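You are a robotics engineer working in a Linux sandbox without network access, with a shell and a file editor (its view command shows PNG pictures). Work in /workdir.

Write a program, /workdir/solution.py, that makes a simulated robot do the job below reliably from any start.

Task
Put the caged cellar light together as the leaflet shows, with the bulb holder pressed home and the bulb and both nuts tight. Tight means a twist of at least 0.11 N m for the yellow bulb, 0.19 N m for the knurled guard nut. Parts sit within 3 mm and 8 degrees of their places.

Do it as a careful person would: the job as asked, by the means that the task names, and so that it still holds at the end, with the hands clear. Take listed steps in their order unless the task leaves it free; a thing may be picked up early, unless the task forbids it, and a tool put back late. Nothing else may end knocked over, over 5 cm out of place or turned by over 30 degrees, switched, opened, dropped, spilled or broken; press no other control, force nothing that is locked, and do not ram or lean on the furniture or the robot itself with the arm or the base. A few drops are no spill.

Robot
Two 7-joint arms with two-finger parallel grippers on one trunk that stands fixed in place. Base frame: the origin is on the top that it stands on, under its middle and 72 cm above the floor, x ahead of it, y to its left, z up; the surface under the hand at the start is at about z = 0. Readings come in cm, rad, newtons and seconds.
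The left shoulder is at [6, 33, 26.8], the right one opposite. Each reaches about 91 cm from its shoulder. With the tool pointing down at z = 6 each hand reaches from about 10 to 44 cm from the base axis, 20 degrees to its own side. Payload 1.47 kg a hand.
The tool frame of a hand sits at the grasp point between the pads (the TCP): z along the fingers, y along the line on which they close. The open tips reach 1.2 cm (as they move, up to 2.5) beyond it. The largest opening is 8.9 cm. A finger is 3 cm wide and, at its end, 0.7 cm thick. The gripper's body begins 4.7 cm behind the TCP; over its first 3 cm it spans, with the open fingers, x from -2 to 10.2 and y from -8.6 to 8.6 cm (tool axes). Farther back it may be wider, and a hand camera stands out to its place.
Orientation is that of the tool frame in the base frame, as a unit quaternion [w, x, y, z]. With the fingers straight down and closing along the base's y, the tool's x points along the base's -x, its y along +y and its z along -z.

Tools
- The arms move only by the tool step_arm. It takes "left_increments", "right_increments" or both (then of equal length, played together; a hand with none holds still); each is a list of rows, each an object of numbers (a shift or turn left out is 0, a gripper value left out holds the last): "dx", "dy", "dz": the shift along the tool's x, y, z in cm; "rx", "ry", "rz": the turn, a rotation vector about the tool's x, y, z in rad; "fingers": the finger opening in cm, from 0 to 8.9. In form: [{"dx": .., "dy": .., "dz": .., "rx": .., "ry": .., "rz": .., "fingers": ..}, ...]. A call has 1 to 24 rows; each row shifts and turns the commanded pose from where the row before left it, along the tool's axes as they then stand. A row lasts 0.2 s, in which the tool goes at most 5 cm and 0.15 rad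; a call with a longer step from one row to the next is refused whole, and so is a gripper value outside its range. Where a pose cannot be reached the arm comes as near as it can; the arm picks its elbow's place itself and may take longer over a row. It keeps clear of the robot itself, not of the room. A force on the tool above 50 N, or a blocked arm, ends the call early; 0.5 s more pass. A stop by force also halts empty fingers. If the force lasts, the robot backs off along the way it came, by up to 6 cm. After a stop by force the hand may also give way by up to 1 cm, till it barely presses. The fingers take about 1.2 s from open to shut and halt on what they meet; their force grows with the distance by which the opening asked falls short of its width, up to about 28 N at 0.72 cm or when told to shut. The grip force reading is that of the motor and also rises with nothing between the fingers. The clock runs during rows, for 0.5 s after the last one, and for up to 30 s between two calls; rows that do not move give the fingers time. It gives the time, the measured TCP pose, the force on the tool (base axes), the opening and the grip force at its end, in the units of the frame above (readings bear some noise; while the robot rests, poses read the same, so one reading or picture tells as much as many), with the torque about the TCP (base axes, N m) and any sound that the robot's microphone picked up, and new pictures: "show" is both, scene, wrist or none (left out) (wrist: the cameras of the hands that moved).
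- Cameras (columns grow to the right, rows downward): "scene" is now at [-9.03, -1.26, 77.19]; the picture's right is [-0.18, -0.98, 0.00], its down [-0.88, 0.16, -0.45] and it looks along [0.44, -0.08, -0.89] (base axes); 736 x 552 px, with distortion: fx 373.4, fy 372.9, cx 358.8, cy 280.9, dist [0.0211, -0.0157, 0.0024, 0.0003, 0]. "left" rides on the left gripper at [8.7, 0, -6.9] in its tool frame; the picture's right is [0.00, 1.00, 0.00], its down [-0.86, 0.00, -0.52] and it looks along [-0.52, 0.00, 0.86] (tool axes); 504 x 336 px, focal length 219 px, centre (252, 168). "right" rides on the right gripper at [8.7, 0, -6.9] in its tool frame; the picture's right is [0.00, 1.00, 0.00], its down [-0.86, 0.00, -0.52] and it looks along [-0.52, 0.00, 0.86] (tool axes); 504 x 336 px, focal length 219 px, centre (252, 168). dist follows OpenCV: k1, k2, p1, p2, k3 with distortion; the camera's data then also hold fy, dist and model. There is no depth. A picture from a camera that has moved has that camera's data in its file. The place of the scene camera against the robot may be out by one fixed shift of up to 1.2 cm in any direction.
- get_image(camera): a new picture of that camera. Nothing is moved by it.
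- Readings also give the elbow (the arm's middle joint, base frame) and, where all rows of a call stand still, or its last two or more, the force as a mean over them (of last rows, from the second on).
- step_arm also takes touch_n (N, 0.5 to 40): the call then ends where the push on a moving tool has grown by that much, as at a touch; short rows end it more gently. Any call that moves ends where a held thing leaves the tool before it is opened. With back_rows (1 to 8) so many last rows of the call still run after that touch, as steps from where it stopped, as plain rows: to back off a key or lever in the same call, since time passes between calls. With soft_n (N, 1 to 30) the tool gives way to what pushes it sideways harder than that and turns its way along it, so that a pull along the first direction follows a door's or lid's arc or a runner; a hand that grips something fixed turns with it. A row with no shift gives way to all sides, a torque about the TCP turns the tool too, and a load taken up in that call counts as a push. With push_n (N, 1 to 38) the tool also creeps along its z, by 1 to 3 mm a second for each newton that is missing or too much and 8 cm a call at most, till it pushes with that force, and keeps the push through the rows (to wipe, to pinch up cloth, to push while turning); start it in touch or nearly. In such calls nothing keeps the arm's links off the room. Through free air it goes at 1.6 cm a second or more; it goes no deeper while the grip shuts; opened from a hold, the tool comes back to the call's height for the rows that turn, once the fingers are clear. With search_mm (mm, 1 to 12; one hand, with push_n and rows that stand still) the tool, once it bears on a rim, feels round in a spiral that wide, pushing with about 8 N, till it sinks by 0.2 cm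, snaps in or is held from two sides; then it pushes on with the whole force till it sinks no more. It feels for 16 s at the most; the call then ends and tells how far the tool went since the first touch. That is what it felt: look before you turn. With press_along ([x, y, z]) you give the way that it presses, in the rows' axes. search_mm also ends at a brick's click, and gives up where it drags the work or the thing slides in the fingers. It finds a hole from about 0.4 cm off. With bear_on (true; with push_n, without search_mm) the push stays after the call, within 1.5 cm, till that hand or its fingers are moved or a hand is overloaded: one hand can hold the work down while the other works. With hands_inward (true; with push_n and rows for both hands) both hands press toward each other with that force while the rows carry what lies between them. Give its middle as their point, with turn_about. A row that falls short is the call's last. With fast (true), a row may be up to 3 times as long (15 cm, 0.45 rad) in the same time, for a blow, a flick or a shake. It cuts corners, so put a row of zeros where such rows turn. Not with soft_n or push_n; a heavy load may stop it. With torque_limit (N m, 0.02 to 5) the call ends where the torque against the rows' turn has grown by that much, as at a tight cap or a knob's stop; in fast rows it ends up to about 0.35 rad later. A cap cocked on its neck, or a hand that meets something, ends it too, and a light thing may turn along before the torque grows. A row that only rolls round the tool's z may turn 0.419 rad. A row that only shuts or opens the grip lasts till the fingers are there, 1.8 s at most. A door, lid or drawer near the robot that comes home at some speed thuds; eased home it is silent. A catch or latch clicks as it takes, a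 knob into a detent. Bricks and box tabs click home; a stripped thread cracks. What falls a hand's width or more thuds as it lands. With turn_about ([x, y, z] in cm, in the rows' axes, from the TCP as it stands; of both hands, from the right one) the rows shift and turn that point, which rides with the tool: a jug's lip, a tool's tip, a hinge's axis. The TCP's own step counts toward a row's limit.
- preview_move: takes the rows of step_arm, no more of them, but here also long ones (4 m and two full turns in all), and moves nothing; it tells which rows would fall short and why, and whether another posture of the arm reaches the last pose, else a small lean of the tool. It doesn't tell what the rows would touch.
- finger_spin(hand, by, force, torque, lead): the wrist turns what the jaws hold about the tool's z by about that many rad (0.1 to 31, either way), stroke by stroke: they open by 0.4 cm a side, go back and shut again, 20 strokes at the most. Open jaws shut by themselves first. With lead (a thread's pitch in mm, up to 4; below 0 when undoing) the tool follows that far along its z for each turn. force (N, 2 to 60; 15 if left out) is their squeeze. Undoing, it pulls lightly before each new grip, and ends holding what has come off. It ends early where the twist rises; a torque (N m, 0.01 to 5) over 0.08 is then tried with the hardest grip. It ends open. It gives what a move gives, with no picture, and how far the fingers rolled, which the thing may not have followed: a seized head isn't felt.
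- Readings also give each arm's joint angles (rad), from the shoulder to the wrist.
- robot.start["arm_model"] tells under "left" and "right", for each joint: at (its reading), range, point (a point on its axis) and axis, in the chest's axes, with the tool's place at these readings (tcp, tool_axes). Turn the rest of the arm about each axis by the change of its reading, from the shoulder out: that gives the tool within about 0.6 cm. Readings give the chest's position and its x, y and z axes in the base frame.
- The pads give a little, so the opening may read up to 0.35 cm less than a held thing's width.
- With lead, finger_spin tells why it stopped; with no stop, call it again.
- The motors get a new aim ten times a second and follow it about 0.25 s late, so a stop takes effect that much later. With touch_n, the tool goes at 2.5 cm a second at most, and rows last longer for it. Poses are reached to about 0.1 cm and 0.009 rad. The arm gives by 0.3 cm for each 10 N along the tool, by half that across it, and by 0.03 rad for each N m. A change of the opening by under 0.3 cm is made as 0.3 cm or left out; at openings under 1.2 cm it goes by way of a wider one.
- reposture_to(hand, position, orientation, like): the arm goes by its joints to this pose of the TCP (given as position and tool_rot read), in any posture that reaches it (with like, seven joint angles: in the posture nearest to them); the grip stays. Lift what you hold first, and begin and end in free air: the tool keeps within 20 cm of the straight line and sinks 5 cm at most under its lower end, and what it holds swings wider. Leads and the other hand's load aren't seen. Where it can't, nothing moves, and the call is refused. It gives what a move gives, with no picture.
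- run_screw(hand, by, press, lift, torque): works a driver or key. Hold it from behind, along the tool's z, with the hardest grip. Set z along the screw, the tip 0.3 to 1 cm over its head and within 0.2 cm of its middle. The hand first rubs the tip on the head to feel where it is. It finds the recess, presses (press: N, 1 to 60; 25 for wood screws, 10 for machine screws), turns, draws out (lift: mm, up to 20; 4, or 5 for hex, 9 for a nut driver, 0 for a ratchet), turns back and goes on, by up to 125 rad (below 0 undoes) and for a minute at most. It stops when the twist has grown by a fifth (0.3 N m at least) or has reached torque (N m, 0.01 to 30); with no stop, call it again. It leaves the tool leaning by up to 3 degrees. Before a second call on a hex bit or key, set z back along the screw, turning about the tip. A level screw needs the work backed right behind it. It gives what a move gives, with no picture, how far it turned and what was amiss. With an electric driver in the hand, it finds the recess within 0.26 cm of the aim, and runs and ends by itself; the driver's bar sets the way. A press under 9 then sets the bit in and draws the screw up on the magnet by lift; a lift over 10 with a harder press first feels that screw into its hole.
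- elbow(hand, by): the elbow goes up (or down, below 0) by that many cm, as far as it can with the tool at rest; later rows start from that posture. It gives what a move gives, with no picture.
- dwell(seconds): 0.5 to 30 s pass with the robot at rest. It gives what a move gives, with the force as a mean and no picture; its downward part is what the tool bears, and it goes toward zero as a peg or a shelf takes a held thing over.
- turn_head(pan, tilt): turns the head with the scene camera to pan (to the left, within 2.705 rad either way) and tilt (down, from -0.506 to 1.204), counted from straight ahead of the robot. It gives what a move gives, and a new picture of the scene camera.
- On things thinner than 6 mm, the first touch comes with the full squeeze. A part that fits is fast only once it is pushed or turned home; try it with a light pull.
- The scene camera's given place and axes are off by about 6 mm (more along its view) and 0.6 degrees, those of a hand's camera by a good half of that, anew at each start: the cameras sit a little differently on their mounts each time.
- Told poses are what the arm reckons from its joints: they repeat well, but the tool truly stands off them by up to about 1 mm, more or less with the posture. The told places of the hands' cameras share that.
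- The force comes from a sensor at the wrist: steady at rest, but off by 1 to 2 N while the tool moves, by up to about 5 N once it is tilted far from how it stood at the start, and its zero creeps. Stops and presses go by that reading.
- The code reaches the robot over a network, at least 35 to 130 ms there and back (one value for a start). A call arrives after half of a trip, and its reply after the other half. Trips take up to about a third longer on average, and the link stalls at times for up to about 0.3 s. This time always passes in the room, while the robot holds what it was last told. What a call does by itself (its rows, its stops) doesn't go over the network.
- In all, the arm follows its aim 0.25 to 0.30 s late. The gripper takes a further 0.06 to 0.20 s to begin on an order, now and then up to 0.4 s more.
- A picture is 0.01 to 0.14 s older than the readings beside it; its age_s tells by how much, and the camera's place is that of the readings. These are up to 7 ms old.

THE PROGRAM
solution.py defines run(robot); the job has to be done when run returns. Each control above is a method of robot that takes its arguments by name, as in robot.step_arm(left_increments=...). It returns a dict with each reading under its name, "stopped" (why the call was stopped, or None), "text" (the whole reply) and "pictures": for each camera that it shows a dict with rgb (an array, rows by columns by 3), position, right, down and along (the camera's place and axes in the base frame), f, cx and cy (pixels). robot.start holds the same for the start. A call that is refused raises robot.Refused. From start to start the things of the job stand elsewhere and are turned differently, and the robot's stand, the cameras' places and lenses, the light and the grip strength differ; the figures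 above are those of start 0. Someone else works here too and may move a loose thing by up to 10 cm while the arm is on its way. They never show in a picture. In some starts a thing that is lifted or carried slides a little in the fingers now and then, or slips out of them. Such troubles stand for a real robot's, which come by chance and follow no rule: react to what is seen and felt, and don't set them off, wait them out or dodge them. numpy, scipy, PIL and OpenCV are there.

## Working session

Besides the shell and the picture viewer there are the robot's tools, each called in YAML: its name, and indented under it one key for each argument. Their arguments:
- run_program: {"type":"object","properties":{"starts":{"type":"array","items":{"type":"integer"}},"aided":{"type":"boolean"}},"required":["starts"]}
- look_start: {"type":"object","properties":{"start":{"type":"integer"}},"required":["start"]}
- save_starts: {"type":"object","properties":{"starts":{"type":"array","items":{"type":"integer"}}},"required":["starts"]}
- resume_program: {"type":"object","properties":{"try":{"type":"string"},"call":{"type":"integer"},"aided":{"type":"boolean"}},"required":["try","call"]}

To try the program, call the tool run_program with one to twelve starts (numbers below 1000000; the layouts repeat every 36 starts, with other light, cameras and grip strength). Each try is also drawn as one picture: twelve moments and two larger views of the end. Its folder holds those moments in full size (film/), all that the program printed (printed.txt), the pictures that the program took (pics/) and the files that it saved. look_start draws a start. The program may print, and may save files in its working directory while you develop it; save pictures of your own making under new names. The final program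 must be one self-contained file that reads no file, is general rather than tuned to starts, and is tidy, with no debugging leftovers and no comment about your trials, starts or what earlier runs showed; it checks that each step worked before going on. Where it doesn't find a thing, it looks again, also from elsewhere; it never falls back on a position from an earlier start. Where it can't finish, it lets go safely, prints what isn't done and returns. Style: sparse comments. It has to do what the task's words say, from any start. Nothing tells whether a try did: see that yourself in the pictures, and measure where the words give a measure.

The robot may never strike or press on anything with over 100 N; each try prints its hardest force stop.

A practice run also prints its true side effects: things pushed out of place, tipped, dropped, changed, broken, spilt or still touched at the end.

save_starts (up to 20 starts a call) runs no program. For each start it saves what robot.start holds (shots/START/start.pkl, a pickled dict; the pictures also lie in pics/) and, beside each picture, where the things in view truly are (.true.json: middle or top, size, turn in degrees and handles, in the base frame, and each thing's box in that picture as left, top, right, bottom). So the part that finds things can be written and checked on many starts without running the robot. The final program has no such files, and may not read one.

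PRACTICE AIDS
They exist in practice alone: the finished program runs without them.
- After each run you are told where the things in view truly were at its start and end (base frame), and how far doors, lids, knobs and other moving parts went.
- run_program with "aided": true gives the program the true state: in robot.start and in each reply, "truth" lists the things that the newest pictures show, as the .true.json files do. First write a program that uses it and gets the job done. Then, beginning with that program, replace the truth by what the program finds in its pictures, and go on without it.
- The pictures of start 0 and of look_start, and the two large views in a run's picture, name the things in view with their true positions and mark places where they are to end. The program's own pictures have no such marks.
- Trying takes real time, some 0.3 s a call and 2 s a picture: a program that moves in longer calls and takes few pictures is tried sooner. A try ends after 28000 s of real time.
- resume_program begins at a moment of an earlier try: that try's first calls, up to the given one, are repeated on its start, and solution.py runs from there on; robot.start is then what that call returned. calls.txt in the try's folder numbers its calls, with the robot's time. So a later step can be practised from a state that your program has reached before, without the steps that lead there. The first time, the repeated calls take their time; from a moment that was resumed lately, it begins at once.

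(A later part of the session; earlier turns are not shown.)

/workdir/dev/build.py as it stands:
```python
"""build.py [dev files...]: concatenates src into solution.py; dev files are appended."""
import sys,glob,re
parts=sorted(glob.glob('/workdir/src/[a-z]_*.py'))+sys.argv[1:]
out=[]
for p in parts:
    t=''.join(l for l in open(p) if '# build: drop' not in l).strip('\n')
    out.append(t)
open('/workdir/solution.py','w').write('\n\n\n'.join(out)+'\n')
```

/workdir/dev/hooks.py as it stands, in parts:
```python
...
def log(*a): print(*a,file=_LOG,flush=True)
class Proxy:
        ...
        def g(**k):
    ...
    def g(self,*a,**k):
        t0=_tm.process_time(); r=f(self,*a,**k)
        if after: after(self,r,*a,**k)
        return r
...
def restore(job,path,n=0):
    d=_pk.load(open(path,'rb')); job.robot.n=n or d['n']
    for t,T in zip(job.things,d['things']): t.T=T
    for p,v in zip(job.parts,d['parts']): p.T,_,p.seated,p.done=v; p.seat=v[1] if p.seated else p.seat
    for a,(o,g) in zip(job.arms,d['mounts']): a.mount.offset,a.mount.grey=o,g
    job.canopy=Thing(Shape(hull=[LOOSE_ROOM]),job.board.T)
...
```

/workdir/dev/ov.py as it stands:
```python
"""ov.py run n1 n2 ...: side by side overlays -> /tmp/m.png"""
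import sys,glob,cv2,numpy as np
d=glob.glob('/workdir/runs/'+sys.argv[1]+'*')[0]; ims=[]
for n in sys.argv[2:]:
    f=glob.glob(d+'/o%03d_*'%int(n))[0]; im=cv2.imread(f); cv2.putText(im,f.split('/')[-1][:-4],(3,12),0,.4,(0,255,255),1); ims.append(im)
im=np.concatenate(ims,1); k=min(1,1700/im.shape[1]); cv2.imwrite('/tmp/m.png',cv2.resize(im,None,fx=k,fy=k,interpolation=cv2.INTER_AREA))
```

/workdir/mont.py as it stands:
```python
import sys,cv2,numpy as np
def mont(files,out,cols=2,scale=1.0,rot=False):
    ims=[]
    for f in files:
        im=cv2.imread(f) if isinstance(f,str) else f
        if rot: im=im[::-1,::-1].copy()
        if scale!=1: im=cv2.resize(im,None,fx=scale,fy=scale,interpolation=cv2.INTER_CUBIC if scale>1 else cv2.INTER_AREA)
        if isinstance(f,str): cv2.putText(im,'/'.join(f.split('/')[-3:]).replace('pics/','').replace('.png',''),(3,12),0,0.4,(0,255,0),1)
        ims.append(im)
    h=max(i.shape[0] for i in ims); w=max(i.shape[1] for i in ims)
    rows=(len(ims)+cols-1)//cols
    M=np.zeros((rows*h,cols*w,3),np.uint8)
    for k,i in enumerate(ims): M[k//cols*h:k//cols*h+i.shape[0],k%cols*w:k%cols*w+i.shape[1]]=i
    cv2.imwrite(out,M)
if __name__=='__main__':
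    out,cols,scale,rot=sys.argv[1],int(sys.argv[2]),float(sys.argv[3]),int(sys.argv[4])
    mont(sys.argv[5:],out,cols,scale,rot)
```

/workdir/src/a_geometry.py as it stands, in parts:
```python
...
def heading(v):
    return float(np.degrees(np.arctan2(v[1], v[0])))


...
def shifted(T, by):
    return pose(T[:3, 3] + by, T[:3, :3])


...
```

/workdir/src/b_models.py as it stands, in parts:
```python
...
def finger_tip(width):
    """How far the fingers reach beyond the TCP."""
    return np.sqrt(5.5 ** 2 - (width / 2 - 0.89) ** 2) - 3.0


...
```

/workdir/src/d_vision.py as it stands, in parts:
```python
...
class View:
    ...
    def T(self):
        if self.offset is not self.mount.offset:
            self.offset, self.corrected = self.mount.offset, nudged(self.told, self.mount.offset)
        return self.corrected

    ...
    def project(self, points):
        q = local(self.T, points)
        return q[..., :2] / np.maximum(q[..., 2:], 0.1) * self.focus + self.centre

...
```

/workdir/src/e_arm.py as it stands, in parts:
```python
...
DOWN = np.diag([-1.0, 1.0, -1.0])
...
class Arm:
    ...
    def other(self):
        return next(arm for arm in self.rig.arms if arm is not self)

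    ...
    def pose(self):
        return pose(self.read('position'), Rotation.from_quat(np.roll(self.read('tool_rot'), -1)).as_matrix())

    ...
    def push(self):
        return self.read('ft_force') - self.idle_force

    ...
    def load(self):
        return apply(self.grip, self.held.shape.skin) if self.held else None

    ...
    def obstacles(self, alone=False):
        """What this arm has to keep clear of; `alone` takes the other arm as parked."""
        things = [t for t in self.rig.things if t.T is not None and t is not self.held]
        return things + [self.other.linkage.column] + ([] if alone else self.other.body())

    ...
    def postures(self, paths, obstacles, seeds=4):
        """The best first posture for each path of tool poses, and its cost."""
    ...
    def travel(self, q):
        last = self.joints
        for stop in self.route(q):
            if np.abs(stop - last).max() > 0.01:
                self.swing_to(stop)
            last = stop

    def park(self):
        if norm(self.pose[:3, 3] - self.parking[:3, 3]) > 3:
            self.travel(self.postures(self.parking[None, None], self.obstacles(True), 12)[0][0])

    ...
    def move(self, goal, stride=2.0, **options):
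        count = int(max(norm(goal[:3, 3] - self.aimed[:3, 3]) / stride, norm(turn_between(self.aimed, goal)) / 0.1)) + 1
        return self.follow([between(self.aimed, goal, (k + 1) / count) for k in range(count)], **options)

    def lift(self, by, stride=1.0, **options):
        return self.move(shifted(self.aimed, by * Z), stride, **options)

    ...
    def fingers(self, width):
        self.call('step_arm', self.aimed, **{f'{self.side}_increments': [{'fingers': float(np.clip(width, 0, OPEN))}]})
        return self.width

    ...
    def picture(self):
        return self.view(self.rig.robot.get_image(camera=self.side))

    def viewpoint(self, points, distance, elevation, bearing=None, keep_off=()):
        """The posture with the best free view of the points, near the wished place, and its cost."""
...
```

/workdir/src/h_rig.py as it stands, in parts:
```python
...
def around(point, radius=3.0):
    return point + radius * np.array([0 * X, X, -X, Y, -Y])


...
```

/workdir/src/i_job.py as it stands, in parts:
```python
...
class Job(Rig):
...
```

```bash
cd /workdir && cut -c1-150 runs/010*/printed.txt | head -14; cat > dev/r6.py <<'EOF'
def run(robot):
    job=Job(Proxy(robot)); restore(job,'/workdir/runs/022_start21/snap_bulb_tight.pkl',213)
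    arm,w=job.arms[1],job.arms[0]; ims=[]; g=job.parts[3]; T=arm.aimed
    q,_=w.viewpoint(around(g.middle+Z),17,15,heading(T[:3,0])+180,[]); w.travel(q)
    def shot():
        v=w.picture(); c=np.clip(v.project(g.middle+1.5*Z).astype(int),(75,55),(429,281)); ims.append(cv2.resize(v.rgb[c[1]-55:c[1]+55,c[0]-75:c[0]+75,::-1],None,fx=2.2,fy=2.2,interpolation=cv2.INTER_CUBIC))
    for dz,wd in ((0,6.15),(-.2,6.15),(-.4,6.15),(-.4,5.6),(-.4,6.5)):
        arm.move(shifted(T,dz*Z),.3,touch_n=6); arm.fingers(wd); shot(); arm.lift(2,.5); shot(); arm.lift(-2,.5); arm.fingers(8.2)
    cv2.imwrite('o001_x.jpg',np.concatenate([np.concatenate(ims[::2],1),np.concatenate(ims[1::2],1)]))
EOF
python dev/build.py dev/hooks.py dev/r6.py
```

```text
rep left [26.2 13.8 20. ] err [-0.01  0.01 -0.02] q [ 0.73 -0.66  0.03  2.7   0.02  1.1  -2.4 ] dq [-0. -0.  0.  0.  0.  0.  0.] fk [-0.02  0.05 -0.02
rep left [26.2 13.8 20. ] err [-0.01  0.02 -0.01] q [ 0.71 -0.66  0.05  2.7   0.03  1.1  -0.84] dq [-0.01  0.    0.01 -0.    0.    0.   -0.  ] fk [-0.
go [26.2  13.8   3.49] t 6.4 [26.24, 13.85, 3.48] F [-0.1, -0.1, 0.0] M [0.02, -0.01, 0.0] w 8.88 0.0  []
left grip 7.1 7.08 0.0 None
 t 8.6 [26.2, 13.84, 3.46] F [0.0, -0.2, 0.0] M [0.03, 0.0, 0.01] w 7.08 0.1  []
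left grip 6.8 6.8 0.0 None
 t 10.8 [26.23, 13.85, 3.54] F [-0.1, -0.3, -0.2] M [0.06, 0.0, 0.0] w 6.8 0.0  []
left grip 6.5 6.4 0.4 None
 t 12.9 [26.23, 13.85, 3.54] F [0.3, -0.4, -0.1] M [0.06, 0.05, 0.01] w 6.4 0.4  []
left grip 6.2 6.12 0.7 None
 t 14.8 [26.23, 13.86, 3.53] F [0.0, -0.2, -0.1] M [0.03, 0.01, 0.0] w 6.12 0.8  []
left grip 8 8.04 0.0 None
left grip 6.6 6.44 0.0 None
go [26.2 13.8  8. ] t 18.4 [26.22, 13.74, 8.07] F [0.1, -0.8, -0.1] M [0.1, 0.0, -0.01] w 6.44 1.3  []
```

resume_program:
  try: "runs/027_start21"
  call: 213

```text
start 21: the program ran to its end; ended at 502 s after 37 calls; force stops 0; side effects: none; picture: runs/028_start21/film.png
truly, at the start (base frame, cm): copper collar middle [43.6, -23.5, 0.8], turned 114.0 degrees; globe gasket middle [26.2, 13.8, 2.3], turned -90.0 degrees; glass globe middle [16.4, -1.9, 5.6], turned 15.0 degrees; wire guard middle [36.0, 9.0, 7.7], turned -90.0 degrees; porcelain bulb holder middle [36.2, -26.0, 4.2], turned -90.0 degrees; yellow bulb middle [43.1, -37.7, 1.7], turned 40.0 degrees; knurled guard nut middle [22.6, -42.7, 0.8], turned -17.0 degrees; knurled guard nut middle [37.4, -40.5, 2.0], turned 155.0 degrees; light base middle [31.8, -11.0, 3.9], turned -90.0 degrees; light parts board middle [31.2, -11.0, 1.6], turned -90.0 degrees; cellar light leaflet middle [59.5, -6.8, 13.3], turned -90.0 degrees
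truly, at the end (base frame, cm): copper collar middle [31.3, -11.1, 7.1], turned -160.0 degrees; globe gasket middle [26.4, 13.6, 2.3], turned -90.0 degrees; glass globe middle [16.4, -1.9, 5.6], turned 15.0 degrees; wire guard middle [36.1, 8.8, 7.7], turned -90.0 degrees; porcelain bulb holder middle [31.3, -11.1, 6.5], turned -93.0 degrees; yellow bulb middle [31.3, -11.1, 10.5], turned -64.0 degrees; knurled guard nut middle [22.6, -42.7, 0.8], turned -17.0 degrees; knurled hood nut middle [26.5, 30.0, 1.8], turned -90.0 degrees; projector lamp middle [34.8, 31.3, 4.6], turned -90.0 degrees; barrel holder middle [44.0, 31.3, 4.0], turned -90.0 degrees; knurled hood nut middle [26.5, 35.6, 1.8], turned -90.0 degrees; projector parts board middle [36.0, 35.8, 1.4], turned -90.0 degrees; slide carrier middle [37.0, 39.3, 3.3], turned 0.0 degrees; light base middle [31.9, -11.1, 3.9], turned -93.0 degrees; lens barrel middle [44.7, 39.6, 3.6], turned -90.0 degrees; fan wheel middle [31.5, 40.3, 2.2], turned -90.0 degrees
```

```bash
cd /workdir && python dev/ov.py 028 1
```

```text
(no output)
```

View /tmp/m.png

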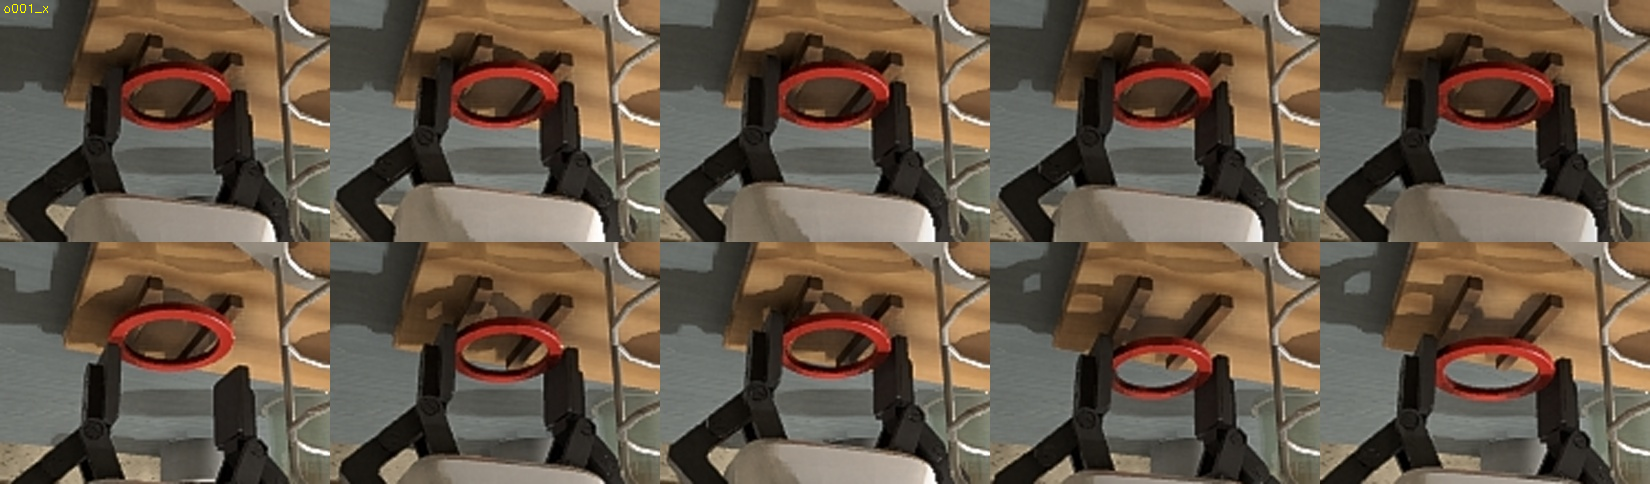

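```bash
cd /workdir && cat > dev/r6.py <<'EOF'
def run(robot):
    job=Job(robot); arm=job.arms[1]; arm.other.park()
    def truth():
        r=robot.step_arm(right_increments=[{}],show='wrist')
        t=[t for t in r['truth'] if 'gasket' in t['name']]
        return np.array(t[0]['centre']) if t else np.full(3,np.nan)
    c=np.array([t for t in robot.start['truth'] if 'gasket' in t['name']][0]['centre'])
    T=pose((c[0],c[1],12),DOWN); arm.travel(arm.postures(T[None,None],arm.obstacles(),12)[0][0]); arm.fingers(8.2)
    def trial(depth,w):
        c=truth(); z=c[2]-depth+finger_tip(w)
        arm.move(pose((c[0],c[1],z+1),DOWN),1); arm.move(pose((c[0],c[1],z),DOWN),.3); got=arm.fingers(w); z0=arm.pose[2,3]; f=arm.push[2]
        arm.lift(2,.5); a=truth()[2]-c[2]-(arm.pose[2,3]-z0)
        arm.move(shifted(arm.aimed,(0,-10,5)),5);arm.move(shifted(arm.aimed,(0,10,-5)),5); b=truth()[2]-c[2]-(arm.pose[2,3]-z0)
        log('z %.2f depth %.2f w %.2f got %.2f F %.1f slid %.2f %.2f'%(c[2],depth,w,got,f,a,b))
        return z
    for depth,w in ((.9,6.15),(.9,6.5),(.9,5.6),(.6,6.15),(.9,6.15),(.6,5.6),(.9,6.15)):
        z=trial(depth,w); arm.lift(-1.9,.5); arm.fingers(8.2); arm.lift(6)
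        if truth()[2]<2: break
    else:
        z=trial(.9,6.15); arm.move(shifted(arm.aimed,(9.5,0,0))); arm.lift(-2); arm.fingers(8.2); arm.lift(6)
    for depth,w in ((.25,6.15),(.35,6.15),(.25,5.6),(.35,5.6),(.25,4.6),(.2,6.15)):
        z=trial(depth,w); arm.lift(-1.9,.5); arm.fingers(8.2); arm.lift(6)
EOF
python dev/build.py dev/hooks.py dev/r6.py; python - <<'EOF'
import json,glob
for s in range(36):
    t=json.load(open(glob.glob(f'/workdir/shots/{s}/pics/*scene*.true.json')[0])); t=t if isinstance(t,list) else t['things']
    g=[x for x in t if 'gasket' in x['name']]
    print(s,g[0]['centre'] if g else None,end='; ')
EOF
```

```text
0 [26.2, 8.8, 2.3]; 1 [26.2, 13.8, 2.3]; 2 [26.2, 13.8, 2.3]; 3 [26.2, 18.8, 2.3]; 4 [26.2, 3.8, 2.3]; 5 [26.2, 13.8, 2.3]; 6 [21.2, 13.8, 2.3]; 7 [26.2, 13.8, 2.3]; 8 [21.2, 18.8, 2.3]; 9 [26.2, 13.8, 2.3]; 10 [21.2, 18.8, 2.3]; 11 [26.2, 13.8, 2.3]; 12 [21.2, 18.8, 2.3]; 13 [26.2, 13.8, 2.3]; 14 [21.2, 18.8, 2.3]; 15 [26.2, 13.8, 2.3]; 16 [21.2, 18.8, 2.3]; 17 [26.2, 13.8, 2.3]; 18 [26.2, 13.8, 2.3]; 19 [26.2, 13.8, 2.3]; 20 [26.2, 13.8, 2.3]; 21 [26.2, 13.8, 2.3]; 22 [21.2, 18.8, 2.3]; 23 [26.2, 13.8, 2.3]; 24 [21.2, 18.8, 2.3]; 25 [26.2, 13.8, 2.3]; 26 [21.2, 18.8, 2.3]; 27 [26.2, 3.8, 2.3]; 28 [21.2, 18.8, 2.3]; 29 [26.2, 13.8, 2.3]; 30 [26.2, 13.8, 2.3]; 31 [26.2, 8.8, 2.3]; 32 [26.2, 13.8, 2.3]; 33 [26.2, 8.8, 2.3]; 34 [26.2, -6.2, 2.3]; 35 [26.2, 18.8, 2.3]; 
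```

```bash
cd /workdir && sed -i 's/c=truth(); z=c\[2\]-depth/c=truth(); z=(2.25 if c[2]>2 else 1.45 if c[2]>1 else .25)-depth/' dev/r6.py && python dev/build.py dev/hooks.py dev/r6.py
```

```text
(no output)
```

run_program:
  starts: [1,2,27]
  aided: true

```text
start 1: the program ran to its end; ended at 150 s after 104 calls; force stops 0; side effects: none; picture: runs/029_start1/film.png
truly, at the start (base frame, cm): copper collar middle [19.9, -31.0, 1.6], turned 143.0 degrees; globe gasket middle [26.2, 13.8, 2.3], turned -90.0 degrees; glass globe middle [45.3, -5.6, 6.1], turned -144.0 degrees; wire guard middle [40.5, 13.8, 7.7], turned 94.0 degrees; porcelain bulb holder middle [36.2, -26.0, 4.2], turned -90.0 degrees; yellow bulb middle [42.9, -40.5, 1.7], turned -60.0 degrees; knurled guard nut middle [27.2, -37.9, 2.0], turned 165.0 degrees; knurled guard nut middle [18.6, -21.3, 0.8], turned -73.0 degrees; light base middle [31.8, -11.0, 3.9], turned -90.0 degrees; cellar light leaflet middle [61.5, -13.1, 13.3], turned -91.0 degrees; light parts board middle [31.2, -11.0, 1.6], turned -90.0 degrees
truly, at the end (base frame, cm): copper collar middle [19.9, -31.0, 1.6], turned 143.0 degrees; globe gasket middle [25.8, 6.3, 1.5], turned 79.0 degrees; glass globe middle [45.4, -5.6, 6.1], turned -144.0 degrees; wire guard middle [40.5, 13.8, 7.7], turned 94.0 degrees; porcelain bulb holder middle [36.2, -26.0, 4.2], turned -90.0 degrees; yellow bulb middle [42.9, -40.5, 1.7], turned -60.0 degrees; knurled guard nut middle [27.2, -37.9, 2.0], turned 165.0 degrees; knurled guard nut middle [18.6, -21.3, 0.8], turned -73.0 degrees; light base middle [31.8, -11.0, 3.9], turned -90.0 degrees; light parts board middle [31.2, -11.0, 1.6],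 turned -90.0 degrees; knurled hood nut middle [26.5, 30.0, 1.8], turned -90.0 degrees; projector lamp middle [34.8, 31.3, 4.6], turned -90.0 degrees; knurled hood nut middle [26.5, 35.6, 1.8], turned -90.0 degrees; barrel holder middle [44.0, 31.3, 4.0], turned -90.0 degrees; projector parts board middle [36.0, 35.8, 1.4], turned -90.0 degrees; fan wheel middle [31.5, 40.3, 2.2], turned -90.0 degrees

start 2: the program ran to its end; ended at 194 s after 131 calls; force stops 0; side effects: none; picture: runs/029_start2/film.png
truly, at the start (base frame, cm): copper collar middle [18.8, -12.5, 1.4], turned -99.0 degrees; globe gasket middle [26.2, 13.8, 2.3], turned -90.0 degrees; glass globe middle [16.5, -1.7, 5.6], turned 8.0 degrees; wire guard middle [43.3, 10.8, 7.4], turned -136.0 degrees; porcelain bulb holder middle [36.2, -26.0, 4.2], turned -90.0 degrees; yellow bulb middle [49.0, -3.5, 1.8], turned -125.0 degrees; knurled guard nut middle [17.7, -21.8, 0.8], turned -178.0 degrees; knurled guard nut middle [19.2, -34.8, 0.8], turned 131.0 degrees; light base middle [31.8, -11.0, 3.9], turned -90.0 degrees; light parts board middle [31.2, -11.0, 1.6], turned -90.0 degrees; cellar light leaflet middle [62.3, -10.1, 13.3], turned -89.0 degrees; barrel holder middle [44.0, 31.3, 4.0], turned -90.0 degrees; projector lamp middle [34.8, 31.3, 4.6], turned -90.0 degrees
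truly, at the end (base frame, cm): copper collar middle [18.4, -12.5, 0.8], turned -100.0 degrees; globe gasket middle [26.2, 7.8, 1.5], turned -92.0 degrees; glass globe middle [16.5, -1.7, 5.6], turned 8.0 degrees; wire guard middle [43.3, 10.8, 7.4], turned -136.0 degrees; porcelain bulb holder middle [36.2, -26.0, 4.2], turned -90.0 degrees; yellow bulb middle [49.0, -3.5, 1.8], turned -125.0 degrees; knurled guard nut middle [17.7, -21.8, 0.8], turned -178.0 degrees; knurled guard nut middle [19.2, -34.8, 0.8], turned 131.0 degrees; light base middle [31.8, -11.0, 3.9], turned -90.0 degrees; light parts board middle [31.2, -11.0, 1.6], turned -90.0 degrees; knurled hood nut middle [26.5, 30.0, 1.8], turned -90.0 degrees; projector lamp middle [34.8, 31.3, 4.6], turned -90.0 degrees; knurled hood nut middle [26.5, 35.6, 1.8], turned -90.0 degrees; barrel holder middle [44.0, 31.3, 4.0], turned -90.0 degrees; projector parts board middle [36.0, 35.8, 1.4], turned -90.0 degrees; fan wheel middle [31.5, 40.3, 2.2], turned -90.0 degrees

start 27: the program ran to its end; ended at 147 s after 103 calls; force stops 6, the hardest at 67 N; side effects: none; picture: runs/029_start27/film.png
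truly, at the start (base frame, cm): copper collar middle [21.3, -15.2, 2.0], turned -60.0 degrees; globe gasket middle [26.2, 3.8, 2.3], turned -90.0 degrees; glass globe middle [17.1, -5.5, 6.1], turned 164.0 degrees; wire guard middle [38.1, 5.8, 7.7], turned -90.0 degrees; porcelain bulb holder middle [36.2, -36.0, 4.2], turned -90.0 degrees; knurled guard nut middle [17.5, -24.4, 0.8], turned -179.0 degrees; knurled guard nut middle [23.2, -50.8, 2.0], turned 38.0 degrees; cellar light leaflet middle [55.4, -30.7, 13.3], turned -89.0 degrees; light base middle [31.8, -21.0, 3.9], turned -90.0 degrees; projector lamp middle [34.8, 21.3, 4.6], turned -90.0 degrees; light parts board middle [31.2, -21.0, 1.6], turned -90.0 degrees; barrel holder middle [44.0, 21.3, 4.0], turned -90.0 degrees; knurled hood nut middle [26.5, 20.0, 1.8], turned -90.0 degrees
truly, at the end (base frame, cm): copper collar middle [21.4, -15.2, 2.0], turned -60.0 degrees; globe gasket middle [26.2, -6.5, 1.5], turned -90.0 degrees; glass globe middle [17.2, -5.6, 6.1], turned 167.0 degrees; wire guard middle [38.2, 5.8, 7.7], turned -90.0 degrees; porcelain bulb holder middle [36.2, -36.0, 4.2], turned -90.0 degrees; knurled guard nut middle [17.5, -24.4, 0.8], turned -179.0 degrees; knurled guard nut middle [23.2, -50.8, 2.0], turned 38.0 degrees; light base middle [31.9, -21.0, 3.9], turned -90.0 degrees; light parts board middle [31.3, -21.0, 1.6], turned -90.0 degrees; knurled hood nut middle [26.5, 20.0, 1.8], turned -90.0 degrees; projector lamp middle [34.8, 21.3, 4.6], turned -90.0 degrees; knurled hood nut middle [26.5, 25.6, 1.8], turned -90.0 degrees; barrel holder middle [44.0, 21.3, 4.0], turned -90.0 degrees; projector parts board middle [36.0, 25.8, 1.4], turned -90.0 degrees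; projector base middle [29.3, 51.7, 5.9], turned -90.0 degrees; slide carrier middle [37.0, 29.3, 3.3], turned 0.0 degrees
```

```bash
cd /workdir && for d in runs/029*; do echo $d; cat $d/log.txt; tail -2 $d/printed.txt; done
```

```text
runs/029_start1
z 2.30 depth 0.90 w 6.15 got 6.24 F 0.4 slid -2.04 -1.98
z 4.50 depth 0.90 w 6.50 got 6.65 F 6.5 slid -1.40 -4.34
z 1.50 depth 0.25 w 6.15 got 6.32 F 9.0 slid -1.25 -1.29
z 1.50 depth 0.35 w 6.15 got 6.36 F 10.3 slid -1.20 -1.28
z 1.50 depth 0.25 w 5.60 got 5.76 F 12.0 slid -0.33 -0.26
z 1.50 depth 0.35 w 5.60 got 5.68 F 12.4 slid -0.58 -0.65
z 1.50 depth 0.25 w 4.60 got 4.67 F 9.9 slid -0.53 -0.50
z 1.50 depth 0.20 w 6.15 got 6.15 F 0.4 slid -2.00 -1.87
runs/029_start2
z 2.30 depth 0.90 w 6.15 got 6.25 F 0.4 slid -1.95 -1.92
z 2.30 depth 0.90 w 6.50 got 6.52 F 0.5 slid -0.24 -2.27
z 2.00 depth 0.90 w 5.60 got 5.53 F 15.6 slid -0.11 -0.08
z 2.00 depth 0.60 w 6.15 got 6.28 F 8.5 slid -0.81 -0.88
z 1.50 depth 0.25 w 6.15 got 6.28 F 10.4 slid -1.32 -1.25
z 1.50 depth 0.35 w 6.15 got 6.32 F 13.8 slid -1.12 -1.14
z 1.50 depth 0.25 w 5.60 got 5.76 F 12.0 slid -1.26 -1.22
z 1.50 depth 0.35 w 5.60 got 5.76 F 13.3 slid -1.20 -1.15
z 1.50 depth 0.25 w 4.60 got 4.75 F 10.4 slid -1.30 -1.22
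z 1.50 depth 0.20 w 6.15 got 6.32 F 10.4 slid -1.26 -1.26
runs/029_start27
z 2.30 depth 0.90 w 6.15 got 6.00 F 0.4 slid -2.02 -1.89
z 2.30 depth 0.90 w 6.50 got 6.55 F 0.3 slid -0.30 -2.78
z 1.50 depth 0.25 w 6.15 got 6.12 F 0.0 slid -1.97 -2.01
z 1.50 depth 0.35 w 6.15 got 6.12 F 1.6 slid -2.00 -2.00
z 1.50 depth 0.25 w 5.60 got 5.59 F 1.4 slid -1.99 -2.05
z 1.50 depth 0.35 w 5.60 got 5.59 F 1.6 slid -2.03 -2.01
z 1.50 depth 0.25 w 4.60 got 4.61 F 0.1 slid -2.00 -2.01
z 1.50 depth 0.20 w 6.15 got 6.12 F 0.1 slid -2.00 -1.93
```

```bash
cd /workdir
ls runs/00[4-6]*/pics | head -40; ls *.png /tmp/*.png 2>/dev/null | head -30
```

```text
runs/004_start0/pics:
000_left.json
000_left.png
000_right.json
000_right.png
000_scene.json
000_scene.png
001_left.json
001_left.png
002_left.json
002_left.png
003_left.json
003_left.png
004_left.json
004_left.png
006_left.json
006_left.png
007_left.json
007_left.png
010_left.json
010_left.png
010_scene.json
010_scene.png
011_left.json
011_left.png
012_left.json
012_left.png
013_left.json
013_left.png
016_left.json
016_left.png
018_left.json
018_left.png
019_left.json
019_left.png

runs/005_start0/pics:
000_left.json
000_left.png
000_right.json
/tmp/bulb.png
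/tmp/collar.png
/tmp/globe.png
/tmp/guard.png
/tmp/m.png
/tmp/m1.png
/tmp/m2.png
/tmp/nut.png
/tmp/o.png
```

```bash
cd /workdir && python - <<'EOF'
import json,glob,cv2,numpy as np
# best view of leaflet: rectify from all run-004..006 wrist pictures
best=[]
for f in glob.glob('runs/00[1-6]*/pics/*.json'):
    if 'true' in f: continue
    j=json.load(open(f)); 
    try: a=np.array(j['along']); p=np.array(j['position'])
    except KeyError: continue
    best.append((a[0],f,p.round(0)))
for b in sorted(best,key=lambda b:-b[0])[:6]: print(b)
EOF
```

```text
(np.float64(0.9455), 'runs/005_start0/pics/013_left.json', array([ 18., -16.,  13.]))
(np.float64(0.915), 'runs/005_start0/pics/006_left.json', array([ 42., -12.,  21.]))
(np.float64(0.9146), 'runs/005_start0/pics/007_left.json', array([42., -3., 21.]))
(np.float64(0.9146), 'runs/005_start0/pics/004_left.json', array([ 42., -20.,  21.]))
(np.float64(0.914), 'runs/005_start0/pics/002_left.json', array([ 42., -12.,  27.]))
(np.float64(0.9136), 'runs/005_start0/pics/003_left.json', array([ 42., -20.,  27.]))
```

```bash
cd /workdir && python mont.py /tmp/m.png 2 1.6 0 runs/005_start0/pics/00{1,2,4,7}_left.png
```

```text
(no output)
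```

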